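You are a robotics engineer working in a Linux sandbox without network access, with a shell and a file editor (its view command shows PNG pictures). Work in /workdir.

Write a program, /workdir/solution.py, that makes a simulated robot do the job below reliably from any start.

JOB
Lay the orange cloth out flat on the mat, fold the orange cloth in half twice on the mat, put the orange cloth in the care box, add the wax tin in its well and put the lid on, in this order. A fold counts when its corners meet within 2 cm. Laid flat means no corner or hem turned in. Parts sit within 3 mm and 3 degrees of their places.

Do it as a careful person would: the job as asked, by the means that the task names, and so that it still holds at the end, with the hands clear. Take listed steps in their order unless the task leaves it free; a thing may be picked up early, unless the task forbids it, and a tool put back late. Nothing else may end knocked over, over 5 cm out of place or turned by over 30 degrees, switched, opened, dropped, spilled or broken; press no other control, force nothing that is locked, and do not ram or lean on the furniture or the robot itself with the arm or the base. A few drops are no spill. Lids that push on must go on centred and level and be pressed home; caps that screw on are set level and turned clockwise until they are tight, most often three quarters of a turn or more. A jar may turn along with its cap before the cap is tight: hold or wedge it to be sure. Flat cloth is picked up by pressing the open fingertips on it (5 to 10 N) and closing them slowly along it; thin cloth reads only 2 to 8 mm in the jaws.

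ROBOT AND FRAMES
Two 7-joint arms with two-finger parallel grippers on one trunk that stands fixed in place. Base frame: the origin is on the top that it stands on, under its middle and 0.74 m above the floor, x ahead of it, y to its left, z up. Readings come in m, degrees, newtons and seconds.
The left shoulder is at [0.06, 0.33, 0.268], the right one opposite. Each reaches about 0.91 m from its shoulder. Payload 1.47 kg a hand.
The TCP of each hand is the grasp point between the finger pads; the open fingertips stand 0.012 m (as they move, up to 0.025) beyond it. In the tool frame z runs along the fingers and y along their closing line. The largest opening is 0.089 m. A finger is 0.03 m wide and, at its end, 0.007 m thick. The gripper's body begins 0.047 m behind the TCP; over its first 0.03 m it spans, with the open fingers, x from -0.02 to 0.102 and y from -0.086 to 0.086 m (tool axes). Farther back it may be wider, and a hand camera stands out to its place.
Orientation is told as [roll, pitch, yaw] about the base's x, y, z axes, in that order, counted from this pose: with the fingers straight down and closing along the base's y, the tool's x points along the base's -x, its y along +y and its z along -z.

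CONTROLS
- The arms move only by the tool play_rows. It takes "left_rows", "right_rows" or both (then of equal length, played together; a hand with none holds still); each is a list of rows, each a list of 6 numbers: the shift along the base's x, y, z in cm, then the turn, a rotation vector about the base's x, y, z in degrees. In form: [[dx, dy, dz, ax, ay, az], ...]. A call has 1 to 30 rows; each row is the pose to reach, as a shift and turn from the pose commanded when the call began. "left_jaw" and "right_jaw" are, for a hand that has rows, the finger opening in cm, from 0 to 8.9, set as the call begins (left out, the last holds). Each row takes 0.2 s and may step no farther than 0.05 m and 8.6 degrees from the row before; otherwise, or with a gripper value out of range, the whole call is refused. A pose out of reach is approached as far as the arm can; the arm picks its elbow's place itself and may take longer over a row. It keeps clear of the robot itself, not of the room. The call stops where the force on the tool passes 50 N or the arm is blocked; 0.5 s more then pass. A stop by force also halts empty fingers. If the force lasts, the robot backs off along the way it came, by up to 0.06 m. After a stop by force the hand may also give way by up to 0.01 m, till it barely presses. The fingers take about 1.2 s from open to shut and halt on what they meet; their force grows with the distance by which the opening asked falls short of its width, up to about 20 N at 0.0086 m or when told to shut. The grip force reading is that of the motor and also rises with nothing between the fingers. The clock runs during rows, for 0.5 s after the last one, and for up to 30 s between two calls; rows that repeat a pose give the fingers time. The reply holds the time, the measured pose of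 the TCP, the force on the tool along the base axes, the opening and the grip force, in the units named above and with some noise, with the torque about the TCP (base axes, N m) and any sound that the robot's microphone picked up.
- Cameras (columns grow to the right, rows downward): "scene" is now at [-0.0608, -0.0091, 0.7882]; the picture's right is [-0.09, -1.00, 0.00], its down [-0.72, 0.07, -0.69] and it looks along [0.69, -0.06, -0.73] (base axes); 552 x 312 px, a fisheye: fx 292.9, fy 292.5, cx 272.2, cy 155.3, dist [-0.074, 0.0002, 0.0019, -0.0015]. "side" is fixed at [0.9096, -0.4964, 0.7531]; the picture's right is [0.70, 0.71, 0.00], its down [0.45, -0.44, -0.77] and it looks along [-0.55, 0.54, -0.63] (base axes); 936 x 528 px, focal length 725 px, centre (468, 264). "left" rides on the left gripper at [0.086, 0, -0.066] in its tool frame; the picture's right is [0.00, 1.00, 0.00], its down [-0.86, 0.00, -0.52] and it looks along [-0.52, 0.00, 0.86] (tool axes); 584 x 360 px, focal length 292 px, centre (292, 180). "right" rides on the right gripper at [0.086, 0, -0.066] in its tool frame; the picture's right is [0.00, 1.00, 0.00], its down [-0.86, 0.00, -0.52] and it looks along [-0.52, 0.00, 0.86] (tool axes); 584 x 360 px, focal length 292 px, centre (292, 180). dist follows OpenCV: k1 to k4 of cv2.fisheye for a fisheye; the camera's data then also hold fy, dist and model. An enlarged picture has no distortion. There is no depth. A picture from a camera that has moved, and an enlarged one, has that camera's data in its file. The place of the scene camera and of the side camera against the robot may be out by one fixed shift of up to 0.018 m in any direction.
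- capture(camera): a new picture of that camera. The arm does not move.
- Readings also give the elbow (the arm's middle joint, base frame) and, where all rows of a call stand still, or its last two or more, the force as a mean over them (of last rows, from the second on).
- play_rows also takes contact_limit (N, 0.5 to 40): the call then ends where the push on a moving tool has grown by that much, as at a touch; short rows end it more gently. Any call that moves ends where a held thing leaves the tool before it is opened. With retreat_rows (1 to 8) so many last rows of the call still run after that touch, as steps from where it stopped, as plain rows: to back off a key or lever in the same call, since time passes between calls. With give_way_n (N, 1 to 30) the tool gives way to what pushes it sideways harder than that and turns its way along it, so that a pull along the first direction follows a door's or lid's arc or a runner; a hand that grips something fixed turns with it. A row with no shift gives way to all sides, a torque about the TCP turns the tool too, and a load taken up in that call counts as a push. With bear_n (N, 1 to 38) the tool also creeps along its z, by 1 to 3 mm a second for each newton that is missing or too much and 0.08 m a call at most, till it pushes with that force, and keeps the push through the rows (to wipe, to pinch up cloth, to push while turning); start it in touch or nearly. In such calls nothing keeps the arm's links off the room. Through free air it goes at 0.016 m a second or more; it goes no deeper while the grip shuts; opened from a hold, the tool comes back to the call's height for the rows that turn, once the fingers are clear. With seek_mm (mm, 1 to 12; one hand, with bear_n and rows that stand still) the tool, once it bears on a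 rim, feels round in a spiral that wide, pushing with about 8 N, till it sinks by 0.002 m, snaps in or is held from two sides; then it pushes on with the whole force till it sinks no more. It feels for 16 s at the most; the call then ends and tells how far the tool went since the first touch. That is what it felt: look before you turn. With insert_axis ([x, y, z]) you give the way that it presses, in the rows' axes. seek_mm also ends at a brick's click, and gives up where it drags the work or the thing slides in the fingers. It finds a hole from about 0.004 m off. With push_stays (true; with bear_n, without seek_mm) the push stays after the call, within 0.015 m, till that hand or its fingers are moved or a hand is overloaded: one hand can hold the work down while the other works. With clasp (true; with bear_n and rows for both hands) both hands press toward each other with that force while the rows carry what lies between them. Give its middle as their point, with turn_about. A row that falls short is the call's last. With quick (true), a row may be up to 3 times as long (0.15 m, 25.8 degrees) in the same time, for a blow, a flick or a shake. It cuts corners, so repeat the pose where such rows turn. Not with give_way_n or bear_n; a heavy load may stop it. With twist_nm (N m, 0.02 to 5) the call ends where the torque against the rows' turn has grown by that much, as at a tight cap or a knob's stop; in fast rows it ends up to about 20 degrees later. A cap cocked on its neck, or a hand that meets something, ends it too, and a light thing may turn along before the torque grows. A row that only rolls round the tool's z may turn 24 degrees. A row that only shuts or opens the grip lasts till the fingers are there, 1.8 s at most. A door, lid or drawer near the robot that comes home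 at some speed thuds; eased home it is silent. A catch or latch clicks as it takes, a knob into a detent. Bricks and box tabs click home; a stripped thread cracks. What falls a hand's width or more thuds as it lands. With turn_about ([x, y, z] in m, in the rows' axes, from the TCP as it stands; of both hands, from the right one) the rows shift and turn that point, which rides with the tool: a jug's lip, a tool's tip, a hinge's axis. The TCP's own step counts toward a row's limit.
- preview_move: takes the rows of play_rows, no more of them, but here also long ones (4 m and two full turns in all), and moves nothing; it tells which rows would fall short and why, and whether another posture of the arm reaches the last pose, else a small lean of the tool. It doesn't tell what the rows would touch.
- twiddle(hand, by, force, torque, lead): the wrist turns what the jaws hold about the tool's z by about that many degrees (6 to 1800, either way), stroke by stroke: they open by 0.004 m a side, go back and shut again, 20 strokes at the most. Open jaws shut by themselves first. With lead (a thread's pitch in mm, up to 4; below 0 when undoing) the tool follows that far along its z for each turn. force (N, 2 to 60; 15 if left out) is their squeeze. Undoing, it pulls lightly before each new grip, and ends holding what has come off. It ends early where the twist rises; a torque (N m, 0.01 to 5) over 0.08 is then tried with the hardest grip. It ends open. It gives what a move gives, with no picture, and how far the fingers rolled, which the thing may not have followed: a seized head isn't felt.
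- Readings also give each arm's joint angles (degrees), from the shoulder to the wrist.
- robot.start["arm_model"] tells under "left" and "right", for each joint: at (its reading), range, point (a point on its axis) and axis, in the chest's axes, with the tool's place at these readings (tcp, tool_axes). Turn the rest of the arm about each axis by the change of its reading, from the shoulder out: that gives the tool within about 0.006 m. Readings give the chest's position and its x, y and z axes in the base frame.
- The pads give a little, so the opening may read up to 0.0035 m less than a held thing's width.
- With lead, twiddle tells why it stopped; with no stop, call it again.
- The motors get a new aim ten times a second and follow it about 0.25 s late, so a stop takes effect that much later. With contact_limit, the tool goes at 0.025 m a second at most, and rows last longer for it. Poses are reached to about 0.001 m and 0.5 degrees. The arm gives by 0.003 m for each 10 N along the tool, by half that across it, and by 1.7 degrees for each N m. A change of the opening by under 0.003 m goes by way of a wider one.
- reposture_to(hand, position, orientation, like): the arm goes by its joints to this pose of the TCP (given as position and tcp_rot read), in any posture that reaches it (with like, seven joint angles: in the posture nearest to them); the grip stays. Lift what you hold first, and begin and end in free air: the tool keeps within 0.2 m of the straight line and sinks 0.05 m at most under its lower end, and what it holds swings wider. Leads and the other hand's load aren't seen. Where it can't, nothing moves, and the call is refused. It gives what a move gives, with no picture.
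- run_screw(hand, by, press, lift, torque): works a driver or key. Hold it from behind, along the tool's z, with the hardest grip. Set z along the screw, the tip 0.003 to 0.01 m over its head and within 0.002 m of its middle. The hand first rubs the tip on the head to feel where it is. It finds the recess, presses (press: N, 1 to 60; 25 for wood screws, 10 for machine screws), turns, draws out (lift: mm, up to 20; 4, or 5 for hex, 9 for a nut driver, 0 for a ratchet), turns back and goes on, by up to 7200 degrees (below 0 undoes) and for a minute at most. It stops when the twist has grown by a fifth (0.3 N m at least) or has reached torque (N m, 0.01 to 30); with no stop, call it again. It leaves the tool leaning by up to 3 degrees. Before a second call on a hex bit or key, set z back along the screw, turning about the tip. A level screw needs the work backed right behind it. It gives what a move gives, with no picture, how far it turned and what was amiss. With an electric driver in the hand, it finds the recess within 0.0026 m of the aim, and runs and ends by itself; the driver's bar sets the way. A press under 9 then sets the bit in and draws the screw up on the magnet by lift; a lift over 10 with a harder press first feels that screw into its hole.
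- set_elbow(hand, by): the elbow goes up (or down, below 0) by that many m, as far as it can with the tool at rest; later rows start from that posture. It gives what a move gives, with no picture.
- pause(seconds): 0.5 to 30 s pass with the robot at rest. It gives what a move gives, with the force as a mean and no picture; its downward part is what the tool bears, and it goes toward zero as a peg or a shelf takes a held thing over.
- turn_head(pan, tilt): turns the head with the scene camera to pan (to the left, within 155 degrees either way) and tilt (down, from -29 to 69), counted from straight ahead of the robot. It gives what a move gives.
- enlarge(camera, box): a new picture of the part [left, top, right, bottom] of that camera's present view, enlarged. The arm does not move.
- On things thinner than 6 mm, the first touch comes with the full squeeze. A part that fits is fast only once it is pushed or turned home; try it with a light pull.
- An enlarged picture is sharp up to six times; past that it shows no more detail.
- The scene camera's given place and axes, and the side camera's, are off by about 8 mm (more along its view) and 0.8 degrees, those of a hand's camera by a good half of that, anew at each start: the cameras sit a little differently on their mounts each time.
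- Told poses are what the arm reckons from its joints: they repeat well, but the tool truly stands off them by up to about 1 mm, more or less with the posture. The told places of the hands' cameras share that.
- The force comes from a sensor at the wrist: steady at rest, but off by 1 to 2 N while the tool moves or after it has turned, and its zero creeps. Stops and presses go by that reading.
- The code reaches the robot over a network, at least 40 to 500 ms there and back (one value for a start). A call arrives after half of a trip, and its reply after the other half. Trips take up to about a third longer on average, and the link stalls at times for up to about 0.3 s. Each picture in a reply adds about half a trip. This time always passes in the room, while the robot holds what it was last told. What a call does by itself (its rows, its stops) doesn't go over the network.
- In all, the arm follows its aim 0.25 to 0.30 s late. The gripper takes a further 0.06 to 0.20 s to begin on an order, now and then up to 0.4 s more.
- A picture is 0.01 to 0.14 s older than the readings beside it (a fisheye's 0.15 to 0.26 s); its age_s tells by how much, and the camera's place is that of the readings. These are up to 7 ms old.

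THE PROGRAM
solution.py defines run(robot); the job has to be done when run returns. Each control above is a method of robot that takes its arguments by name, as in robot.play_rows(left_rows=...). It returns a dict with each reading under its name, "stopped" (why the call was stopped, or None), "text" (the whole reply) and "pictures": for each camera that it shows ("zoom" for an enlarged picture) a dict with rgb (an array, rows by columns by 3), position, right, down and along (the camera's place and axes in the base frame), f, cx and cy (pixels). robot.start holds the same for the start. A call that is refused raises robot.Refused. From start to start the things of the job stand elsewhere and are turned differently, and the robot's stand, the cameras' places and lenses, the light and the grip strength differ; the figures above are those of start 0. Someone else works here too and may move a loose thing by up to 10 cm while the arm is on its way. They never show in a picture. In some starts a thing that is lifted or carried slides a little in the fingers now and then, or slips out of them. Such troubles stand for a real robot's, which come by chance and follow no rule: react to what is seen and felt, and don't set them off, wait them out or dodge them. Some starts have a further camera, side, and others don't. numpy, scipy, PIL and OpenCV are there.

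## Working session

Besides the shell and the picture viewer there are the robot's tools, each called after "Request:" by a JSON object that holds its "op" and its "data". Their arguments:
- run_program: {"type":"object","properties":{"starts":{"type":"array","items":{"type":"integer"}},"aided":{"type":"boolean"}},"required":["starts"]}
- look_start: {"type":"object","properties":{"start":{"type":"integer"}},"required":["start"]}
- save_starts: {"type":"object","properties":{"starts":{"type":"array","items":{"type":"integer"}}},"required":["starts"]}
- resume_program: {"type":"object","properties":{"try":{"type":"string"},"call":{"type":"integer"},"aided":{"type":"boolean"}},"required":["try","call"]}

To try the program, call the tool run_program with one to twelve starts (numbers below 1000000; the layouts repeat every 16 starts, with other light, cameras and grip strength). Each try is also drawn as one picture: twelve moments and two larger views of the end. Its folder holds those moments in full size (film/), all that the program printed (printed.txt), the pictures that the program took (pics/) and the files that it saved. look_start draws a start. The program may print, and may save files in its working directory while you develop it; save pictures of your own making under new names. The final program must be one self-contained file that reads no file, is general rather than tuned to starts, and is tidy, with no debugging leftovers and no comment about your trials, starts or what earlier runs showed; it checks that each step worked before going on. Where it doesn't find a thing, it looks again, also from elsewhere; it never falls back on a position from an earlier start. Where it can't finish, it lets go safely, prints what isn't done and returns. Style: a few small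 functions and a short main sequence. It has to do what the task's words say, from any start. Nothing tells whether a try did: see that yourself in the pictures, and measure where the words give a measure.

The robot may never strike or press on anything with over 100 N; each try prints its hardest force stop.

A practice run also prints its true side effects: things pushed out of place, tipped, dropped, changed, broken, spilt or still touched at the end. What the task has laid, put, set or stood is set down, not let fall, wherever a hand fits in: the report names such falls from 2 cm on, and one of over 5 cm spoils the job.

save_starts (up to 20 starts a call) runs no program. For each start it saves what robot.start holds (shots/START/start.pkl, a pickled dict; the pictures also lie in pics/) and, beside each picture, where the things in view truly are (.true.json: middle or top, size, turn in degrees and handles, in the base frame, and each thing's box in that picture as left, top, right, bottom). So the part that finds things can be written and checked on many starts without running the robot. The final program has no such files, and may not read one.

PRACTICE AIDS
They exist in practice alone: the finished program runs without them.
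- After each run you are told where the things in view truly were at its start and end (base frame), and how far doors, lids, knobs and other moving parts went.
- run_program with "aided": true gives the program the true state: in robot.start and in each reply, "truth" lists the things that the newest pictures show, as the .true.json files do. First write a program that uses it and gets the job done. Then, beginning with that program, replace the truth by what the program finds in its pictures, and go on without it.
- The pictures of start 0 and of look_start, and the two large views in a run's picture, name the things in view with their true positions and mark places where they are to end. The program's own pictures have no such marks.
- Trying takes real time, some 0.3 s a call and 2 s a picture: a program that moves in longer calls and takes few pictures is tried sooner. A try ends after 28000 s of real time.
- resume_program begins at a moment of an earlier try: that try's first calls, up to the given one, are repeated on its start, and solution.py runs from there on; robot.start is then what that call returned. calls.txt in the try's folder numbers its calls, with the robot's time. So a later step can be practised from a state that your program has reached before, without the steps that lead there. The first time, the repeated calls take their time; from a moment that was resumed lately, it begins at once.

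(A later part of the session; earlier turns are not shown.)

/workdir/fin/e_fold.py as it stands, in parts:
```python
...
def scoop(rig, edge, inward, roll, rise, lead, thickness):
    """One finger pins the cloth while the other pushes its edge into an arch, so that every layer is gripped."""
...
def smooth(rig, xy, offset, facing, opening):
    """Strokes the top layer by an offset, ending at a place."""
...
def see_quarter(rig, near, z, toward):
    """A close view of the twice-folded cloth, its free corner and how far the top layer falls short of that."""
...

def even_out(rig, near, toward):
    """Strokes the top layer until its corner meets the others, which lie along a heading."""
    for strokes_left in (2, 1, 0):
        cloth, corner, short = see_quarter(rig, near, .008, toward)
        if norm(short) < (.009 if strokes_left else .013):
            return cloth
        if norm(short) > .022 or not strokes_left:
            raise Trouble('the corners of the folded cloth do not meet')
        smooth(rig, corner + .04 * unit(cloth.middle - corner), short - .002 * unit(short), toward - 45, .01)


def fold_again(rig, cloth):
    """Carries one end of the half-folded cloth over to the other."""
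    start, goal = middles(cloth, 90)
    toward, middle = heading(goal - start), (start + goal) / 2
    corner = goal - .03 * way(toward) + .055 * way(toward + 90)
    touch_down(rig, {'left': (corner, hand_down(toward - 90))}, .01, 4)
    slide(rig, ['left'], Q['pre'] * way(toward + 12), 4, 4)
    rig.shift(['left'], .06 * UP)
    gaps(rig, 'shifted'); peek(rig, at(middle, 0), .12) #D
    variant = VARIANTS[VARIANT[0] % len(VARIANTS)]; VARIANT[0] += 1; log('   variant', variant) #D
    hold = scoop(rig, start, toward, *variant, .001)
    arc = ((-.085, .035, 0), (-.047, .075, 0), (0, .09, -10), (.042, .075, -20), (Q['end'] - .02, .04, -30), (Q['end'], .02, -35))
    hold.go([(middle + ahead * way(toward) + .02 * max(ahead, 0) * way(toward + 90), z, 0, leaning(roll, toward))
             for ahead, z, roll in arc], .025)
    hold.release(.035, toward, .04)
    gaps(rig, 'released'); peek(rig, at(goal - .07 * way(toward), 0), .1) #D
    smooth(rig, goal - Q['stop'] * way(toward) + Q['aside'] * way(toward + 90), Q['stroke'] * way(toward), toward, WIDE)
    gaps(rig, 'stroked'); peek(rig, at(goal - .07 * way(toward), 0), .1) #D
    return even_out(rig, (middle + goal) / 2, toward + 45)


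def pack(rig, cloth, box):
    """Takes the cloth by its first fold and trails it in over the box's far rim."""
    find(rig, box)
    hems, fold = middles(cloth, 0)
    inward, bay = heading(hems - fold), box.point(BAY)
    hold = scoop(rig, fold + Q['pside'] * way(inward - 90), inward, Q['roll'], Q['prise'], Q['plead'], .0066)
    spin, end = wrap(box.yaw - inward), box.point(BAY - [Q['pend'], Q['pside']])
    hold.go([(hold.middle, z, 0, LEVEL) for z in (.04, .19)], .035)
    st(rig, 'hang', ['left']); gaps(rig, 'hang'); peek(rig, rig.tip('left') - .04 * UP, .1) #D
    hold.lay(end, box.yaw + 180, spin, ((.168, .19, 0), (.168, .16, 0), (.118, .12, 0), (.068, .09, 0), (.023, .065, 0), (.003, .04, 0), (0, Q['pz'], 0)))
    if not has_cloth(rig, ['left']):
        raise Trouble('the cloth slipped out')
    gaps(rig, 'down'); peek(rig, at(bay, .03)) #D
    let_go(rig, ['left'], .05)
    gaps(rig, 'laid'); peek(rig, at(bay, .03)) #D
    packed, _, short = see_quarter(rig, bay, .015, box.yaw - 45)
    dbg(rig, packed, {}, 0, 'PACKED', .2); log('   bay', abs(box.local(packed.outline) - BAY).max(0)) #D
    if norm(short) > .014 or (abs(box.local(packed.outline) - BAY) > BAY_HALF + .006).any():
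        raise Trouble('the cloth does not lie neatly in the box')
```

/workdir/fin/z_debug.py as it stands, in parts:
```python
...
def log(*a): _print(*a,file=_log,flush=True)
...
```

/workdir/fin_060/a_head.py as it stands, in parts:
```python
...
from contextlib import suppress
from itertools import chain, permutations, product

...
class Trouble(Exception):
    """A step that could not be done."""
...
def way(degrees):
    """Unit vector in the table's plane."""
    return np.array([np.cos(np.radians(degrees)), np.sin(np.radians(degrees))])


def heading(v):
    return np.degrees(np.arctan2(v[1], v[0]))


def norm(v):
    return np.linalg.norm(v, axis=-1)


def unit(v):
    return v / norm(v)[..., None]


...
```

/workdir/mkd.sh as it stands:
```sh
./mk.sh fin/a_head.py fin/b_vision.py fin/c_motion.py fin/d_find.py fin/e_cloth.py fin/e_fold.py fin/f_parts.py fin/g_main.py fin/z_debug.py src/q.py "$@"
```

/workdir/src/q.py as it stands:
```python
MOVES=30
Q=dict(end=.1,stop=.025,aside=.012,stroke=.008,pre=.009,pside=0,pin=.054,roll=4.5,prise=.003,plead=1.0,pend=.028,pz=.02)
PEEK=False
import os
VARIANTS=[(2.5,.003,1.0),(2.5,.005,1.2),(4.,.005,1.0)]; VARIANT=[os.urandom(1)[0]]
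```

```bash
cd /workdir; cat fin/f_parts.py fin/g_main.py fin/z_debug.py
```

```text
# ---------------------------------------------------------------- tin and lid

WELL = np.array([.0673, .0963])
TIN_WIDTH, TIN_GRIP, TIN_ROLL = .046, .01, 20
KNOB_TOP, KNOB_GRIP, KNOB_WIDTH, PLUG_DEPTH = .039, .019, .03, .006


def twist_of(hand, pose):
    return wrap(split(pose[1])[0] - bearing(hand, pose[0]))


def in_reach(hand, pose):
    return .175 < stretch(hand, *pose) < .62 and abs(twist_of(hand, pose)) < 140


def is_clear(rig, hand, pose):
    """Whether the arm gets down to a pose without meeting the robot itself."""
    rotation = np.degrees(swing(rig.axes(hand), pose[1]))
    rows = [[*100 * (pose[0] + rise * UP - rig.position(hand)), *rotation] for rise in (.12, 0)]
    return 'every row is in reach' in rig.robot.preview_move(**{hand + '_rows': np.round(rows, 2).tolist()})['text']


def grasps(hand, thing, height, width, pitches, twists=(0, -30, 30, -60, 60, -90, 90)):
    """Poses of the tool that close squarely on a thing's axis at a height, the plainest first."""
    tip = thing.solid([0, 0], height)
    for pitch, twist in product(pitches, twists):
        pose = tip_pose(tip, thing.tilt() @ hand_down(bearing(hand, tip) + twist, pitch), width)
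        if in_reach(hand, pose):
            yield pose


def pitches(most):
    return sorted(range(-most, most + 1, 5), key=abs)


def holds(rig, hand, width):
    return -.007 < rig.opening(hand) - width < .004


def take(rig, hand, thing, pose, width):
    """Grips the thing at a pose, after a last look at a small one."""
    if pose is None:
        raise Trouble(f'the {thing.name} is out of reach')
    rig.travel({hand: (pose[0] + .1 * UP, pose[1])}, WIDE)
    if thing.round:
        seen = thing.xy
        if not sight(thing, rig.view(hand)) or norm(thing.xy - seen) > .015:
            raise Trouble(f'the {thing.name} has been moved')
        log('   last look', thing.xy - seen, thing.pose - true_pose(rig, thing)) #D
        pose = pose[0] + at(thing.xy - seen, 0), pose[1]
    blocked = (rig.move({hand: [(pose[0] + .035 * UP, pose[1])]}, .03, jaw=width + .03)
               or rig.move({hand: [pose]}, .01, contact_limit=8))
    if not blocked:
        rig.hold([hand], 2, jaw=width + .004)
        rig.hold([hand], 4, jaw=0)
    st(rig, 'took', [hand]); truth(rig, thing) #D
    if blocked or not holds(rig, hand, width):
        raise Trouble(f'the {thing.name} was not caught')


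def moved(thing, pose, foot, spin):
    """Where the tool goes to stand a thing, which it grips at a pose, level at a place and turned by some degrees."""
    rotation = turn(np.radians(spin) * UP) @ thing.tilt().T
    return foot + rotation @ (pose[0] - thing.solid([0, 0], 0)), rotation @ pose[1]


def carry(rig, hand, thing, goal, obstacles):
    """Takes a held thing to above a pose, clear of the arm's base and as low as the things on the way allow."""
    level, width = rig.position(hand)[2] - thing.pose[3] + .017, rig.opening(hand)

    def raised(position, axes, radius):
        xy = SHOULDER[hand] + max(radius, norm(position[:2] - SHOULDER[hand])) * way(bearing(hand, position))
        need = max(other.top - max(other.distance(xy) - norm(thing.half) - .03, 0) / 2 for other in obstacles)
        return at(xy, level + max(need, 0)), axes
    stop = rig.move({hand: [raised(rig.position(hand), thing.tilt().T @ rig.axes(hand), 0)]}, .03)
    rig.leave_post(hand)
    arc = rig.arc(hand, *goal)
    stop = stop or rig.move({hand: [raised(*arc(share), norm(thing.half) + .1) for share in np.linspace(0, 1, 12)]}, .035)
    st(rig, 'carried', [hand]); truth(rig, thing) #D
    if stop or abs(rig.opening(hand) - width) > .004:
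        raise Trouble(f'the {thing.name} did not stay in the hand')


def set_down(rig, hand, pose):
    """Lowers a held thing to a pose, the last part by feel; returns how far above that it stopped."""
    rig.move({hand: [(pose[0] + .018 * UP, pose[1])]}, .02)
    rig.move({hand: [pose]}, .004, contact_limit=4)
    return rig.position(hand)[2] - pose[0][2]


def put_on_mat(rig, hand, thing, mat, obstacles):
    """Stands the thing that the hand has just gripped on the mat."""
    spot = mat.xy + .06 * unit(SHOULDER['right'] - mat.xy)
    spin = bearing(hand, spot) - bearing(hand, thing.xy)
    goal = moved(thing, rig.pose(hand), at(spot, -.006), spin)
    carry(rig, hand, thing, goal, obstacles)
    set_down(rig, hand, goal)
    let_go(rig, [hand], .07)
    thing.pose = np.r_[spot, thing.yaw + spin, mat.top, 0, 0]


def rub_home(rig, home, force, slack=.002):
    """Presses on a part and rubs it round in growing circles until the fingertips are down at a height."""
    for radius in (0, .002, .0035, .006):
        if radius:
            circle = [[*100 * radius * way(side), 0, 0, 0, 0] for side in range(0, 361, 30)]
            rig.command({'left': circle + [STILL]}, bear_n=force)
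        press(rig, ['left'], force)
        log('   rub', radius, '%.4f' % (rig.tip('left')[2] - home), rig.force('left')) #D
        if rig.tip('left')[2] < home + slack:
            return rig.tip('left')[2] > home - .003
    return False


def press_home(rig, top, facing, force):
    """Presses on a part with the shut fingers; tells whether its top is down where it belongs."""
    axes = leaned('left', top, hand_down(facing))
    rig.travel({'left': tip_pose(top + .06 * UP, axes)}, 0)
    rig.hold(['left'], 2)
    set_down(rig, 'left', tip_pose(top, axes))
    seated = rub_home(rig, top[2], force)
    rig.shift(['left'], .1 * UP)
    return seated


def well_pose(box, pitch):
    """The pose that holds the tin in its well, rolled so that the outer finger clears the box's wall."""
    roll = leaning(TIN_ROLL, box.yaw)
    foot = at(box.point(WELL - [.0014, 0]), BOX_FLOOR + .002 + TIN_WIDTH / 2 * np.sin(np.radians(TIN_ROLL)))
    return tip_pose(foot + roll @ UP * (.032 - TIN_GRIP), roll @ hand_down(box.yaw - 90, pitch), TIN_WIDTH)


def crowding(pose, box):
    """By how much the fingers, opened for the tin, come too near to the box's walls."""
    points = pose[0] + np.array([(0, 0), *product((-.016, .016), (-.05, .05))]) @ pose[1].T[:2]
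    outside = (abs(box.local(points)) - box.half).max(1) + .004
    return max(.009 - (outside * np.sign(outside[0])).min(), 0)


def fetch_tin(rig, tin, box, lid, mat):
    """Takes the tin to its well, or to the mat if no grip serves for the well; tells whether it is at the well."""
    hand = 'left' if tin.xy[1] > .02 or mat.distance(tin.xy) == 0 else 'right'
    park(rig, other(hand))
    raised = min(box.distance(tin.xy), lid.distance(tin.xy)) == 0
    tin.pose[3], height = mat.top * (mat.distance(tin.xy) == 0) + .012 * raised, tin.top - TIN_GRIP
    plans = [(pose, well_pose(box, pitch)) for pitch in pitches(25) if in_reach('left', well_pose(box, pitch))
             for pose in grasps(hand, tin, height, TIN_WIDTH, [pitch]) if hand == 'left' and not raised]
    plans += [(pose, None) for pose in grasps(hand, tin, height - .006, TIN_WIDTH, pitches(45))]
    plans.sort(key=lambda plan: round(crowding(plan[0], box) / .004))
    pose, goal = next((plan for plan in plans if is_clear(rig, hand, plan[0])), (None, None))
    log('   tin plan', hand, pose and split(pose[1]), goal is not None) #D
    take(rig, hand, tin, pose, TIN_WIDTH)
    if goal is None:
        put_on_mat(rig, hand, tin, mat, [box, lid])
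        return False
    carry(rig, hand, tin, goal, [box, lid])
    short = set_down(rig, hand, goal)
    st(rig, 'tin down %.4f' % short, ['left']); truth(rig, tin, box); sidezoom(rig, goal[0], .06) #D
    rig.hold([hand], 3, jaw=TIN_WIDTH + .005)
    truth(rig, tin, box) #D
    rig.shift([hand], -.03 * goal[1][:, 2], .07 * UP - .03 * goal[1][:, 2], step=.02)
    tin.pose[:4] = *box.point(WELL), 0, BOX_FLOOR
    return True


def put_tin(rig, tin, box, lid, mat):
    """Stands the tin in its well and presses it home."""
    find(rig, box)
    for _ in range(3):
        find(rig, tin)
        if norm(tin.xy - box.point(WELL)) < .02 or fetch_tin(rig, tin, box, lid, mat):
            break
    else:
        raise Trouble('the wax tin did not get to its well')
    seated = press_home(rig, at(tin.xy, BOX_FLOOR + tin.top), box.yaw - 90, 5)
    truth(rig, tin, box) #D
    if not seated:
        raise Trouble('the wax tin does not sit in its well')


def lid_plans(lid, box):
    """Grips on the knob from which the lid can be turned and set on the box, as (cost, grip, goal)."""
    for pitch in pitches(30):
        for pose in grasps('left', lid, KNOB_GRIP, KNOB_WIDTH, [pitch], range(-135, 136, 15)):
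            goal = moved(lid, pose, at(box.xy, box.top - PLUG_DEPTH), box.yaw - lid.yaw)
            if in_reach('left', goal):
                yield abs(pitch) + .05 * max(abs(twist_of('left', pose)), abs(twist_of('left', goal))), pose, goal


def find_lid(rig, lid, box, mat):
    """Measures the lid; if it has come to lie on something, it is first laid on the mat."""
    view = find(rig, lid)
    if lid.pose[3] > .012:
        take(rig, 'left', lid, next(grasps('left', lid, KNOB_GRIP, KNOB_WIDTH, pitches(30)), None), KNOB_WIDTH)
        put_on_mat(rig, 'left', lid, mat, [box])
        view = find(rig, lid)
    lid.pose[3:] = mat.top * (mat.distance(lid.xy) == 0), 0, 0
    turn_by_print(lid, view, -1)


def put_lid(rig, lid, box, mat):
    """Sets the lid on the box and presses it home; if it does not go in, it is laid on the mat."""
    find_lid(rig, lid, box, mat)
    find(rig, box)
    find_lid(rig, lid, box, mat)
    _, pose, goal = min(lid_plans(lid, box), key=lambda plan: plan[0], default=(0, None, None))
    log('   lid plan', lid.pose - true_pose(rig, lid), box.pose - true_pose(rig, box)) #D
    take(rig, 'left', lid, pose, KNOB_WIDTH)
    carry(rig, 'left', lid, goal, [box])
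    short = set_down(rig, 'left', goal)
    st(rig, 'lid down %.4f' % short, ['left']); truth(rig, lid, box); sidezoom(rig, goal[0], .13) #D
    lid.pose = box.pose + [0, 0, 0, box.top - PLUG_DEPTH, 0, 0]
    if not rub_home(rig, lid.pose[3] + KNOB_GRIP, 6, .004):
        put_on_mat(rig, 'left', lid, mat, [box])
        raise Trouble('the lid did not go on')
    let_go(rig, ['left'], .06)
    truth(rig, lid, box) #D
    if not press_home(rig, lid.solid([0, 0], KNOB_TOP), box.yaw - 90, 6):
        raise Trouble('the lid does not sit on the box')
    truth(rig, lid, box) #D


# ---------------------------------------------------------------- the job

def make_safe(rig):
    """Sets down whatever the hands hold, lets go and takes them out of the way."""
    with suppress(Trouble, rig.robot.Refused):
        for hand in HANDS:
            if rig.opening(hand) > .001 and rig.state[hand + '_gripper_force'] > 4:
                rig.shift([hand], min(0, .02 - rig.tip(hand)[2]) * UP, step=.02, contact_limit=4)
                rig.hold([hand], 3, jaw=min(rig.opening(hand) + .025, WIDE))
        rig.move({hand: [(at(rig.position(hand), max(rig.position(hand)[2], .2)), rig.axes(hand))] for hand in HANDS})
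        rig.hold(HANDS, 1, jaw=WIDE)
        for hand in sorted(HANDS, key=lambda hand: -rig.position(hand)[2]):
            park(rig, hand)


def persist(rig, tries, step, *things):
    """Does a step, and begins it afresh as often as allowed when it goes wrong."""
    for left in reversed(range(tries)):
        try:
            return step(rig, *things)
        except (Trouble, rig.robot.Refused) as trouble:
            log('TROUBLE', step.__name__, rig.state['clock'], trouble) #D
            make_safe(rig)
            if 'come to lie' in str(trouble): raise #D
            if not left:
                raise Trouble(str(trouble)) from trouble


def stow_cloth(rig, mat, box, chance, moves):
    """Lays the cloth flat, folds it twice and packs it."""
    flat = lay_flat(rig, mat, box, chance, moves)
    half = fold_once(rig, flat, mat, folding_spot(mat, box))
    pack(rig, fold_again(rig, half), box)


def run(robot):
    robot = Spy(robot) #D
    rig, (mat, box, lid, tin) = Rig(robot), make_things()
    to_do = ['cloth laid flat, folded and packed', 'wax tin in its well', 'lid on']
    try:
        persist(rig, 2, survey, mat, box, [lid, tin])
        log('mat', mat.pose.tolist(), rig.cameras['left'].mount.tolist(), rig.cameras['left'].greens[0].tolist(), 'box', box.pose.tolist(), 'lid', lid.pose.tolist(), 'tin', tin.pose.tolist()) #D
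        steps = ((10, stow_cloth, mat, box, np.random.default_rng(0), iter(range(MOVES))),
                 (8, put_tin, tin, box, lid, mat), (10, put_lid, lid, box, mat))
        for step in steps:
            try: persist(rig, *step); log('DONE', step[1].__name__, rig.state['clock']) #D
            except Exception as e: import traceback; log('FAILED', step[1].__name__, traceback.format_exc()[-900:]); make_safe(rig) #D
            continue #D
            persist(rig, *step)
            to_do.pop(0)
        make_safe(rig)
    except Trouble as trouble:
        print(f'Stopped, because {trouble}. Not done: {"; ".join(to_do)}.')

# ======== debug wrapper (not part of the final program)
import pickle
np.set_printoptions(precision=4, suppress=True, linewidth=160)
_log=open('log.txt','w'); _tr=open('trace.txt','w'); _print=print
def log(*a): _print(*a,file=_log,flush=True)
class Spy:
    def __init__(s,robot): s.r=robot; s.start=robot.start; s.Refused=robot.Refused; s.truth={}; s.take(robot.start); s.n=0; s.clock=0
    def take(s,r):
        for t in r.get('truth') or []: s.truth[t['name']+('' if 'centre' in t else '_top')]=t
    def __getattr__(s,name):
        f=getattr(s.r,name)
        def g(**k):
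            r=f(**k); s.n+=1; s.take(r)
            if 'left_position' in r and name not in('capture','enlarge','preview_move'):
                s.clock=r['clock']; _tr.write('%.1f '%r['clock']+' | '.join('%s %s F%s o%s q%s'%tuple(r[h+k] for k in ('_position','_tcp_rot','_contact_force','_opening','_joint angles')) for h in HANDS)+' #%d\n'%s.n); _tr.flush()
            if r.get('stopped'): log('   STOP #%d'%s.n,r['clock'],r['stopped'][:130])
            return r
        return g
def sidezoom(rig,p,half=.07,cam='side'):
    if 'side' not in rig.robot.start['pictures'] and not hasattr(rig,'sp'):
        try: rig.sp=rig.robot.capture(camera='side')['pictures']['side']
        except Exception: return
    sp=rig.sp if hasattr(rig,'sp') else rig.robot.start['pictures']['side']
    d=np.array(p,float)-sp['position']; z=d@sp['along']; c=np.array([d@sp['right'],d@sp['down']])*sp['f']/z+[sp['cx'],sp['cy']]; k=half*sp['f']/z
    try: rig.robot.enlarge(camera='side',box=[int(v) for v in (max(0,c[0]-k*1.77),max(0,c[1]-k),min(935,c[0]+k*1.77),min(527,c[1]+k))])
    except Exception as e: log('zoom refused')
def st(rig,tag,hs=HANDS): log('  ',tag,*['%s F%s o=%.4f'%(rig.tip(h),rig.state[h+'_contact_force'],rig.opening(h)) for h in hs],'t',rig.state['clock'],'#',rig.robot.n)
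def true_pose(rig,thing):
    t=rig.robot.truth.get({'mat':'mat_top','lid':'box lid'}.get(thing.name,thing.name))
    if not t: return np.zeros(6)
    return np.r_[t.get('centre',t.get('top'))[:2],t['yaw'],0,0,0]
_N=[0]
def own(rig,tag=''):
    t=rig.robot.truth.get('orange cloth')
    if not t: return None
    c=np.array(t['own_corners']); log('   own',tag,t['own_corners'],t['lies_open'],t['top_z']); return c
def dbg(rig,cloth,grips,w,txt,half=.27):
    g=Map(cloth.middle,half,.001,.005); im=np.ascontiguousarray(g.draw(cloth.view,cloth.view.rgb)[::-1,::-1].transpose(1,0,2))
    I=lambda p:tuple((g.size-1-g.pixel(p)[::-1]).round().astype(int).tolist())
    for t,a,_ in cloth.tips(): cv2.putText(im,'%d'%a,I(t),0,.6,(255,255,255),2)
    log('#%d call %d t %.0f'%(_N[0],rig.robot.n,rig.state['clock']),txt,'share %.3f'%cloth.share); c=own(rig)
    if cloth.share>.2: q=cloth.quad(); log('   quad',norm(q-np.roll(q,1,0)),norm(q[:,None]-cloth.outline).min(1))
    if c is not None:
        for k,p in enumerate(c): cv2.circle(im,I(p),6,(0,255,255),2)
    for h,(p,R) in grips.items():
        x,y=unit(R[:2,0]),unit(R[:2,1])
        for sg in (-1,1): cv2.line(im,I(p+sg*y*(w/2+.0035)-x*.015),I(p+sg*y*(w/2+.0035)+x*.015),(255,0,255) if h=='left' else (60,120,255),6)
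    cv2.putText(im,txt,(5,g.size-10),0,1.3,(255,255,0),3)
    cv2.imwrite('dbg_%02d.png'%_N[0],im[...,::-1]); _N[0]+=1
def quick(robot):
    rig=Rig(Spy(robot)); mat,box,lid,tin=make_things()
    views=survey(rig,mat,[box,lid,tin]); log('mat',mat.pose.tolist(),rig.cameras['left'].mount.tolist(),rig.cameras['left'].greens[0].tolist(),'box',box.pose.tolist(),'lid',lid.pose.tolist(),'tin',tin.pose.tolist())
    return rig,mat,box,lid,tin,views
def gaps(rig,tag):
    rig.view('left'); t=rig.robot.truth.get('orange cloth')
    if not t: return
    c=np.array(t['own_corners']); d=norm(c[:,None]-c)
    log('   gaps',tag,(c*1000).round().astype(int).tolist(),(d[np.triu_indices(4,1)]*1000).round().astype(int).tolist(),t['lies_open'],t['top_z'])
def peek(rig,p,half=.12):
    if PEEK: sidezoom(rig,p,half)
PEEK=True
def resumed(robot,matpose,mount=None,green=None,boxpose=None):
    rig=Rig(Spy(robot)); mat,box,lid,tin=make_things(); mat.pose[:3]=matpose[:3]
    if mount: rig.cameras['left'].mount=np.array(mount)
    if green: rig.cameras['left'].greens=[np.array(green)]*5
    if boxpose: box.pose[:3]=boxpose[:3]; box.yaws=box.yaw+np.arange(-30,31,3)
    rig.hold(HANDS,1)
    return rig,mat,box,lid,tin
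def truth(rig,thing,box=None):
    rig.view('left'); T=rig.robot.truth; t=T.get({'lid':'box lid'}.get(thing.name,thing.name))
    if not t: return
    txt=''
    if box is not None and 'care box' in T:
        b=T['care box']; txt='in box %s yaw %.1f'%(np.array([way(b['yaw']),way(b['yaw']+90)])@(np.array(t['centre'][:2])-b['centre'][:2])-(WELL if thing.round else 0),wrap(t['yaw']-b['yaw']))
    log('      true',{k:v for k,v in t.items() if k not in('box','name','handles')},txt)
def hung(rig): rig.view('left'); own(rig,'hung')
_K=[0]
def keep(rig,view,xy,tag):
    hand=[h for h in HANDS if rig.cameras[h] is view.camera][0]
    z=rig.zoom(hand,view,at(xy,.01),.115); t=rig.robot.truth.get('orange cloth') or {}
    pic=lambda v:dict(rgb=v.rgb,f=v.focal,cx=v.middle[0],cy=v.middle[1],position=v.told_place,right=v.told_axes[0],down=v.told_axes[1],along=v.told_axes[2])
    pickle.dump(dict(tag=tag,xy=xy,zoom=pic(z),view=pic(view),mount=view.camera.mount,greens=view.camera.greens,truth=t),open('keep_%02d.pkl'%_K[0],'wb')); _K[0]+=1
```

```bash
cd /workdir; cp -r fin fin_065b; python3 - <<'E'
import re
p='fin/e_fold.py'; s=open(p).read()
s=s.replace("""    variant = VARIANTS[VARIANT[0] % len(VARIANTS)]; VARIANT[0] += 1; log('   variant', variant) #D
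    hold = scoop(rig, start, toward, *variant, .001)
""","""    hold = scoop(rig, start, toward, 3, .004, 1.1, .004)
""")
s=s.replace("Q['pre']",".009").replace("(Q['end'] - .02, .04, -30), (Q['end'], .02, -35)","(.078, .04, -30), (.098, .02, -35)")
s=s.replace("Q['stop']",".025").replace("Q['aside']",".012").replace("Q['stroke']",".008")
s=s.replace("fold + Q['pside'] * way(inward - 90), inward, Q['roll'], Q['prise'], Q['plead'], .0066","fold, inward, 4.5, .003, 1, .0066")
s=s.replace("[Q['pend'], Q['pside']]","[.028, 0]").replace("Q['pz']",".02")
a=s.index("def even_out"); b=s.index("def fold_again")
s=s[:a]+'''def even_out(rig, near, toward):
    """Strokes the top layer down and on until its corner meets the others, which lie along a heading."""
    for strokes, tolerance in enumerate((0, .01, .013)):
        cloth, corner, short = see_quarter(rig, near, .008, toward)
        if norm(short) < tolerance:
            return cloth
        if norm(short) > .022 or strokes == 2:
            raise Trouble('the corners of the folded cloth do not meet')
        offset = max(norm(short) - .004, .001) * unit(short + .001 * way(toward))
        smooth(rig, corner + .032 * unit(cloth.middle - corner), offset, toward - 45, .01)


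'''+s[b:]
open(p,'w').write(s)
p='fin/a_head.py'; s=open(p).read(); s=s.replace("chain, permutations","permutations"); open(p,'w').write(s)
open('src/q.py','w').write("MOVES=30\nPEEK=False\n")
E
grep -n "Q\[" fin/*.py; ./mkd.sh; python3 undef.py x
```

```text
22:09:07
unused ['quick', 'resumed', 'run']
```

Request:
{"op": "run_program", "data": {"starts": [48,52,57,59,60,61,63,42,36,41,54,55], "aided": true}}

```text
start 48: the program ran to its end; ended at 574 s after 294 calls; force stops 0; side effects: none; picture: runs/067_start48/film.png
truly, at the start (base frame, m): orange cloth middle [0.223, -0.203, 0.02], its own corners [[0.155, -0.285, 0.001], [0.232, -0.215, 0.001], [0.22, -0.117, 0.001], [0.168, -0.154, 0.034]], 22% lying open; mat top [0.403, 0.064, 0.003], turned 45.0 degrees; care box top [0.681, 0.245, 0.005], turned 45.0 degrees; wax tin middle [0.056, -0.077, 0.016], turned 25.0 degrees; box lid middle [0.394, 0.484, 0.02], turned -58.0 degrees; oil flask middle [0.57, 0.312, 0.018], turned 45.0 degrees; care box middle [0.66, 0.266, 0.028], turned 45.0 degrees
truly, at the end (base frame, m): orange cloth middle [0.68, 0.236, 0.01], its own corners [[0.78, 0.237, 0.006], [0.772, 0.232, 0.024], [0.779, 0.224, 0.012], [0.778, 0.23, 0.006]], 27% lying open; mat top [0.403, 0.064, 0.003], turned 45.0 degrees; care box top [0.68, 0.242, 0.005], turned 46.0 degrees; wax tin middle [0.637, 0.377, 0.021], turned -18.0 degrees; box lid middle [0.658, 0.261, 0.07], turned 46.0 degrees; oil flask middle [0.565, 0.306, 0.018], turned 46.0 degrees

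start 52: the program ran to its end; ended at 657 s after 368 calls; force stops 1, the hardest at 50 N; side effects: none; picture: runs/067_start52/film.png
truly, at the start (base frame, m): orange cloth middle [0.379, -0.179, 0.02], its own corners [[0.411, -0.291, 0.001], [0.414, -0.195, 0.004], [0.278, -0.149, 0.001], [0.458, -0.134, 0.001]], 28% lying open; mat top [0.29, 0.18, 0.003], turned 90.0 degrees; care box top [0.359, 0.505, 0.005], turned 90.0 degrees; wax tin middle [0.108, -0.1, 0.016], turned 55.0 degrees; box lid middle [-0.012, 0.545, 0.02], turned 16.0 degrees; care box middle [0.329, 0.505, 0.028], turned 90.0 degrees; oil flask middle [0.233, 0.474, 0.018], turned 90.0 degrees
truly, at the end (base frame, m): orange cloth middle [0.365, 0.502, 0.009], its own corners [[0.428, 0.58, 0.006], [0.425, 0.572, 0.021], [0.435, 0.571, 0.01], [0.434, 0.573, 0.006]], 26% lying open; mat top [0.29, 0.18, 0.003], turned 90.0 degrees; care box top [0.361, 0.504, 0.005], turned 92.0 degrees; wax tin middle [0.232, 0.568, 0.021], turned 93.0 degrees; box lid middle [0.331, 0.504, 0.07], turned 92.0 degrees; care box middle [0.332, 0.503, 0.028], turned 92.0 degrees; oil flask middle [0.235, 0.469, 0.018], turned 92.0 degrees

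start 57: the program ran to its end; ended at 846 s after 439 calls; force stops 1, the hardest at 50 N; side effects: none; picture: runs/067_start57/film.png
truly, at the start (base frame, m): orange cloth middle [0.372, -0.189, 0.017], its own corners [[0.357, -0.3, 0.001], [0.364, -0.204, 0.001], [0.281, -0.125, 0.001], [0.492, -0.16, 0.001]], 33% lying open; mat top [0.29, 0.18, 0.003], turned 90.0 degrees; care box top [0.359, 0.505, 0.005], turned 90.0 degrees; wax tin middle [0.153, -0.107, 0.016], turned -87.0 degrees; box lid middle [0.009, 0.589, 0.02], turned 49.0 degrees; care box middle [0.329, 0.505, 0.028], turned 90.0 degrees; oil flask middle [0.233, 0.474, 0.018], turned 90.0 degrees
truly, at the end (base frame, m): orange cloth middle [0.364, 0.518, 0.01], its own corners [[0.435, 0.584, 0.017], [0.428, 0.587, 0.006], [0.442, 0.582, 0.006], [0.439, 0.582, 0.008]], 27% lying open; mat top [0.29, 0.18, 0.003], turned 90.0 degrees; care box top [0.359, 0.505, 0.005], turned 90.0 degrees; wax tin middle [0.231, 0.571, 0.021], turned -43.0 degrees; box lid middle [0.33, 0.505, 0.07], turned 90.0 degrees; care box middle [0.329, 0.505, 0.028], turned 90.0 degrees; oil flask middle [0.232, 0.471, 0.018], turned 91.0 degrees

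start 59: the program ran to its end; ended at 1064 s after 499 calls; force stops 3, the hardest at 50 N; side effects: none; picture: runs/067_start59/film.png
truly, at the start (base frame, m): orange cloth middle [0.333, -0.186, 0.026], its own corners [[0.374, -0.289, 0.002], [0.373, -0.183, 0.004], [0.231, -0.134, 0.001], [0.391, -0.199, 0.042]], 17% lying open; mat top [0.29, 0.18, 0.003], turned 90.0 degrees; care box top [0.359, 0.505, 0.005], turned 90.0 degrees; wax tin middle [0.112, -0.176, 0.016], turned -125.0 degrees; box lid middle [0.016, 0.607, 0.02], turned -122.0 degrees; care box middle [0.329, 0.505, 0.028], turned 90.0 degrees; oil flask middle [0.233, 0.474, 0.018], turned 90.0 degrees
truly, at the end (base frame, m): orange cloth middle [0.365, 0.519, 0.01], its own corners [[0.435, 0.585, 0.019], [0.425, 0.589, 0.006], [0.441, 0.582, 0.012], [0.434, 0.585, 0.015]], 27% lying open; mat top [0.29, 0.18, 0.003], turned 90.0 degrees; care box top [0.36, 0.504, 0.005], turned 90.0 degrees; wax tin middle [0.236, 0.131, 0.026], turned -70.0 degrees; box lid middle [0.332, 0.504, 0.07], turned 90.0 degrees; care box middle [0.331, 0.504, 0.028], turned 90.0 degrees; oil flask middle [0.234, 0.474, 0.018], turned 90.0 degrees

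start 60: the program ran to its end; ended at 1558 s after 784 calls; force stops 4, the hardest at 50 N; side effects: none; picture: runs/067_start60/film.png
truly, at the start (base frame, m): orange cloth middle [0.386, -0.185, 0.018], its own corners [[0.383, -0.314, 0.006], [0.408, -0.206, 0.001], [0.292, -0.121, 0.001], [0.496, -0.148, 0.001]], 31% lying open; mat top [0.29, 0.13, 0.003], turned 90.0 degrees; care box top [0.359, 0.455, 0.005], turned 90.0 degrees; wax tin middle [0.119, -0.134, 0.016], turned 64.0 degrees; box lid middle [-0.007, 0.561, 0.02], turned 158.0 degrees; care box middle [0.329, 0.455, 0.028], turned 90.0 degrees; oil flask middle [0.233, 0.424, 0.018], turned 90.0 degrees
truly, at the end (base frame, m): orange cloth middle [0.362, 0.457, 0.012], its own corners [[0.427, 0.529, 0.006], [0.433, 0.525, 0.006], [0.428, 0.525, 0.009], [0.41, 0.532, 0.021]], 24% lying open; mat top [0.29, 0.13, 0.003], turned 90.0 degrees; care box top [0.359, 0.455, 0.005], turned 90.0 degrees; wax tin middle [0.235, 0.522, 0.021], turned 102.0 degrees; box lid middle [0.33, 0.455, 0.07], turned 90.0 degrees; care box middle [0.329, 0.455, 0.028], turned 90.0 degrees; oil flask middle [0.233, 0.421, 0.018], turned 90.0 degrees

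start 61: the program ran to its end; ended at 1727 s after 729 calls; force stops 2, the hardest at 50 N; side effects: none; picture: runs/067_start61/film.png
truly, at the start (base frame, m): orange cloth middle [0.349, -0.117, 0.021], its own corners [[0.431, -0.186, 0.001], [0.383, -0.111, 0.002], [0.252, -0.11, 0.001], [0.328, -0.057, 0.045]], 20% lying open; mat top [0.29, 0.18, 0.003], turned 90.0 degrees; care box top [0.358, 0.505, 0.005], turned 90.0 degrees; wax tin middle [0.055, -0.079, 0.016], turned 78.0 degrees; box lid middle [-0.011, 0.614, 0.02], turned 64.0 degrees; care box middle [0.329, 0.505, 0.028], turned 90.0 degrees; oil flask middle [0.232, 0.474, 0.018], turned 90.0 degrees
truly, at the end (base frame, m): orange cloth middle [0.436, 0.138, -0.014], its own corners [[0.308, -0.012, 0.004], [0.307, 0.282, 0.004], [0.522, 0.282, -0.089], [0.511, 0.001, -0.095]], 71% lying open; mat top [0.29, 0.18, 0.003], turned 90.0 degrees; care box top [0.359, 0.505, 0.005], turned 90.0 degrees; wax tin middle [0.234, 0.572, 0.021], turned 96.0 degrees; box lid middle [0.33, 0.506, 0.07], turned 90.0 degrees; care box middle [0.329, 0.505, 0.028], turned 90.0 degrees; oil flask middle [0.233, 0.471, 0.018], turned 90.0 degrees

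start 63: the program ran to its end; ended at 790 s after 431 calls; force stops 3, the hardest at 50 N; side effects: none; picture: runs/067_start63/film.png
truly, at the start (base frame, m): orange cloth middle [0.378, -0.145, 0.019], its own corners [[0.41, -0.254, 0.001], [0.39, -0.157, 0.001], [0.279, -0.104, 0.001], [0.47, -0.097, 0.001]], 27% lying open; mat top [0.29, 0.18, 0.003], turned 90.0 degrees; care box top [0.359, 0.505, 0.005], turned 90.0 degrees; wax tin middle [0.102, -0.081, 0.016], turned -62.0 degrees; box lid middle [-0.004, 0.521, 0.02], turned -87.0 degrees; care box middle [0.329, 0.505, 0.028], turned 90.0 degrees; oil flask middle [0.233, 0.474, 0.018], turned 90.0 degrees
truly, at the end (base frame, m): orange cloth middle [0.36, 0.514, 0.009], its own corners [[0.427, 0.587, 0.006], [0.431, 0.584, 0.006], [0.432, 0.583, 0.008], [0.417, 0.585, 0.021]], 26% lying open; mat top [0.29, 0.18, 0.003], turned 90.0 degrees; care box top [0.359, 0.505, 0.005], turned 90.0 degrees; wax tin middle [0.234, 0.571, 0.021], turned -17.0 degrees; box lid middle [0.33, 0.504, 0.07], turned 90.0 degrees; care box middle [0.33, 0.505, 0.028], turned 90.0 degrees; oil flask middle [0.233, 0.471, 0.018], turned 90.0 degrees

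start 42: the program ran to its end; ended at 499 s after 301 calls; force stops 2, the hardest at 50 N; side effects: none; picture: runs/067_start42/film.png
truly, at the start (base frame, m): orange cloth middle [0.314, -0.096, 0.02], its own corners [[0.33, -0.219, 0.001], [0.349, -0.124, 0.001], [0.231, -0.045, 0.001], [0.348, -0.014, 0.004]], 23% lying open; mat top [0.29, 0.18, 0.003], turned 90.0 degrees; care box top [0.359, 0.505, 0.005], turned 90.0 degrees; wax tin middle [0.139, -0.157, 0.016], turned -67.0 degrees; box lid middle [0.009, 0.579, 0.02], turned -139.0 degrees; care box middle [0.329, 0.505, 0.028], turned 90.0 degrees; oil flask middle [0.233, 0.474, 0.018], turned 90.0 degrees
truly, at the end (base frame, m): orange cloth middle [0.366, 0.503, 0.01], its own corners [[0.447, 0.558, 0.012], [0.434, 0.571, 0.01], [0.442, 0.561, 0.018], [0.44, 0.563, 0.018]], 26% lying open; mat top [0.29, 0.18, 0.003], turned 90.0 degrees; care box top [0.359, 0.505, 0.005], turned 90.0 degrees; wax tin middle [0.234, 0.574, 0.021], turned 11.0 degrees; box lid middle [0.33, 0.506, 0.07], turned 90.0 degrees; care box middle [0.329, 0.505, 0.028], turned 90.0 degrees; oil flask middle [0.232, 0.474, 0.018], turned 90.0 degrees

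start 36: the program ran to its end; ended at 631 s after 316 calls; force stops 1, the hardest at 50 N; side effects: none; picture: runs/067_start36/film.png
truly, at the start (base frame, m): orange cloth middle [0.379, -0.179, 0.02], its own corners [[0.411, -0.291, 0.001], [0.414, -0.195, 0.004], [0.278, -0.149, 0.001], [0.458, -0.134, 0.001]], 28% lying open; mat top [0.29, 0.18, 0.003], turned 90.0 degrees; care box top [0.359, 0.505, 0.005], turned 90.0 degrees; wax tin middle [0.108, -0.1, 0.016], turned 55.0 degrees; box lid middle [-0.012, 0.545, 0.02], turned 16.0 degrees; care box middle [0.329, 0.505, 0.028], turned 90.0 degrees; oil flask middle [0.233, 0.474, 0.018], turned 90.0 degrees
truly, at the end (base frame, m): orange cloth middle [0.364, 0.516, 0.01], its own corners [[0.44, 0.579, 0.011], [0.438, 0.582, 0.012], [0.435, 0.582, 0.013], [0.426, 0.587, 0.006]], 27% lying open; mat top [0.29, 0.18, 0.003], turned 90.0 degrees; care box top [0.359, 0.505, 0.005], turned 90.0 degrees; wax tin middle [0.232, 0.573, 0.021], turned 89.0 degrees; box lid middle [0.329, 0.505, 0.07], turned 90.0 degrees; care box middle [0.329, 0.505, 0.028], turned 90.0 degrees; oil flask middle [0.233, 0.474, 0.018], turned 90.0 degrees

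start 41: the program ran to its end; ended at 668 s after 351 calls; force stops 1, the hardest at 50 N; side effects: none; picture: runs/067_start41/film.png
truly, at the start (base frame, m): orange cloth middle [0.372, -0.189, 0.017], its own corners [[0.357, -0.3, 0.001], [0.364, -0.204, 0.001], [0.281, -0.125, 0.001], [0.492, -0.16, 0.001]], 33% lying open; mat top [0.29, 0.18, 0.003], turned 90.0 degrees; care box top [0.359, 0.505, 0.005], turned 90.0 degrees; wax tin middle [0.153, -0.107, 0.016], turned -87.0 degrees; box lid middle [0.009, 0.589, 0.02], turned 49.0 degrees; care box middle [0.329, 0.505, 0.028], turned 90.0 degrees; oil flask middle [0.233, 0.474, 0.018], turned 90.0 degrees
truly, at the end (base frame, m): orange cloth middle [0.363, 0.501, 0.009], its own corners [[0.433, 0.565, 0.016], [0.427, 0.571, 0.017], [0.428, 0.575, 0.006], [0.442, 0.566, 0.01]], 27% lying open; mat top [0.29, 0.18, 0.003], turned 90.0 degrees; care box top [0.359, 0.505, 0.005], turned 90.0 degrees; wax tin middle [0.233, 0.57, 0.021], turned -48.0 degrees; box lid middle [0.329, 0.506, 0.07], turned 90.0 degrees; care box middle [0.329, 0.505, 0.028], turned 90.0 degrees; oil flask middle [0.233, 0.47, 0.018], turned 90.0 degrees

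start 54: the program ran to its end; ended at 696 s after 324 calls; force stops 0; side effects: none; picture: runs/067_start54/film.png
truly, at the start (base frame, m): orange cloth middle [0.228, -0.233, 0.019], its own corners [[0.193, -0.342, 0.003], [0.236, -0.241, 0.001], [0.18, -0.147, 0.001], [0.177, -0.265, 0.046]], 23% lying open; mat top [0.403, 0.064, 0.003], turned 45.0 degrees; care box top [0.681, 0.245, 0.005], turned 45.0 degrees; wax tin middle [0.246, 0.36, 0.016], turned -136.0 degrees; box lid middle [0.442, 0.51, 0.02], turned -124.0 degrees; care box middle [0.66, 0.266, 0.028], turned 45.0 degrees; oil flask middle [0.57, 0.312, 0.018], turned 45.0 degrees
truly, at the end (base frame, m): orange cloth middle [0.686, 0.252, 0.01], its own corners [[0.783, 0.257, 0.006], [0.783, 0.252, 0.011], [0.786, 0.255, 0.013], [0.776, 0.264, 0.022]], 26% lying open; mat top [0.403, 0.064, 0.003], turned 45.0 degrees; care box top [0.681, 0.245, 0.005], turned 45.0 degrees; wax tin middle [0.641, 0.381, 0.021], turned 167.0 degrees; box lid middle [0.66, 0.266, 0.07], turned 45.0 degrees; oil flask middle [0.57, 0.312, 0.018], turned 45.0 degrees

start 55: the program ran to its end; ended at 688 s after 349 calls; force stops 0; side effects: none; picture: runs/067_start55/film.png
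truly, at the start (base frame, m): orange cloth middle [0.209, -0.176, 0.02], its own corners [[0.148, -0.266, 0.006], [0.24, -0.213, 0.002], [0.208, -0.081, 0.001], [0.164, -0.203, 0.064]], 23% lying open; mat top [0.403, 0.064, 0.003], turned 45.0 degrees; care box top [0.681, 0.245, 0.005], turned 45.0 degrees; wax tin middle [0.094, 0.063, 0.016], turned -118.0 degrees; box lid middle [0.473, 0.528, 0.02], turned -26.0 degrees; oil flask middle [0.57, 0.312, 0.018], turned 45.0 degrees
truly, at the end (base frame, m): orange cloth middle [0.681, 0.237, 0.009], its own corners [[0.774, 0.242, 0.013], [0.781, 0.242, 0.009], [0.783, 0.236, 0.006], [0.776, 0.256, 0.008]], 28% lying open; mat top [0.403, 0.064, 0.003], turned 45.0 degrees; care box top [0.679, 0.243, 0.005], turned 46.0 degrees; wax tin middle [0.636, 0.379, 0.021], turned -82.0 degrees; box lid middle [0.658, 0.262, 0.07], turned 46.0 degrees; oil flask middle [0.565, 0.306, 0.018], turned 46.0 degrees
```

```bash
cd /workdir; cat summ.sh; ./summ.sh 067 2>&1 | cut -c1-220 | head -220
```

```text
for d in $(ls -d runs/$1_* | sort -t t -k3 -n); do echo == $d; grep -E "^#|TROUBLE|FAILED|DONE" $d/log.txt | sed -E 's/^#[0-9]+ call [0-9]+ t [0-9]+ //; s/ share /:/; s/Traceback.*//' | cut -c1-110| tr '\n' '|'; echo; done
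== runs/067_start36
trail:0.263|diagonal 1.6:0.272|side 2.3:0.440|hem 0.4:0.861|draw:0.670|side -0.1:0.991|hem 0.3:0.860|draw:0.616|FLAT:0.995|FOLDED:0.513|PACKED:0.247|DONE stow_cloth 494.1|DONE put_tin 572.4|DONE put_lid 625.6|
== runs/067_start41
trail:0.303|diagonal 1.7:0.284|side 1.8:0.459|side 1.4:0.431|side 1.3:0.373|hem 1.6:0.777|diagonal 1.3:0.319|side 1.4:0.458|hem 0.6:0.935|draw:0.689|FLAT:1.001|FOLDED:0.516|PACKED:0.248|DONE stow_cloth 544.7|DONE put_tin
== runs/067_start42
trail:0.212|diagonal 0.7:0.377|side 1.6:0.422|hem 0.2:0.783|draw:0.737|FLAT:1.016|FOLDED:0.515|PACKED:0.245|DONE stow_cloth 353.7|TROUBLE put_tin 370.3 the wax tin was not caught|DONE put_tin 449.7|DONE put_lid 492.6|
== runs/067_start48
trail:0.199|diagonal 0.9:0.327|side 1.7:0.412|hem 0.3:0.728|draw:0.645|FLAT:1.015|FOLDED:0.523|PACKED:0.244|DONE stow_cloth 402.6|DONE put_tin 485.4|TROUBLE put_lid 511.5 the lid did not stay in the hand|DONE put_lid 566
== runs/067_start52
trail:0.272|diagonal 1.7:0.309|side 2.1:0.452|hem 0.5:0.844|draw:0.669|FLAT:1.008|FOLDED:0.521|PACKED:0.245|DONE stow_cloth 380.8|TROUBLE put_tin 401.1 the wax tin was not caught|DONE put_tin 488.3|TROUBLE put_lid 554.4 
== runs/067_start54
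trail:0.217|diagonal 1.6:0.272|side 2.3:0.502|hem 2.3:0.673|hem 2.0:0.669|draw:0.708|side 0.1:1.028|hem 0.5:0.893|draw:0.719|FLAT:1.024|FOLDED:0.523|PACKED:0.247|DONE stow_cloth 552.6|DONE put_tin 595.5|TROUBLE put_lid 6
== runs/067_start55
trail:0.204|trail:0.156|diagonal 0.6:0.422|side 1.0:0.429|draw:0.967|FLAT:0.993|FOLDED:0.506|TROUBLE stow_cloth 316.9 not every layer of the cloth was caught|side 0.8:0.497|hem 0.1:0.792|draw:0.715|FLAT:1.014|FOLDED:0.51
== runs/067_start57
trail:0.298|diagonal 0.6:0.325|side 1.5:0.361|side 2.0:0.439|trail:0.330|diagonal 0.7:0.320|side 2.1:0.422|trail:0.442|diagonal 0.9:0.379|side 2.8:0.356|hem 0.6:0.840|hem 0.4:0.667|draw:0.736|FLAT:1.012|FOLDED:0.517|PACK
== runs/067_start59
trail:0.138|diagonal 0.6:0.322|side 2.6:0.290|hem 0.4:0.675|hem 0.6:0.651|side 0.5:0.559|hem 0.2:0.851|trail:0.660|TROUBLE stow_cloth 418.2 it found no way there; nothing moved|side 0.7:0.408|hem 0.6:0.618|draw:0.641|FLA
== runs/067_start60
trail:0.375|trail:0.268|diagonal 0.8:0.334|side 0.9:0.491|hem 0.1:0.820|draw:0.681|FLAT:1.005|FOLDED:0.517|PACKED:0.249|TROUBLE stow_cloth 413.5 the cloth does not lie neatly in the box|out:0.258|trail:0.257|diagonal 0.7
== runs/067_start61
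trail:0.185|diagonal 0.9:0.349|side 1.6:0.404|hem 0.3:0.845|side 2.0:0.646|side 0.6:0.537|hem 0.1:0.886|draw:0.662|FLAT:1.003|FOLDED:0.520|PACKED:0.239|TROUBLE stow_cloth 532.6 the cloth does not lie neatly in the box|ou
== runs/067_start63
trail:0.260|diagonal 1.0:0.348|side 1.9:0.407|hem 1.6:0.657|trail:0.522|diagonal 0.5:0.351|side 1.2:0.428|hem 1.0:0.755|draw:0.707|side 0.1:0.992|hem 0.8:0.863|draw:0.731|FLAT:0.985|FOLDED:0.511|PACKED:0.241|DONE stow_cl
```

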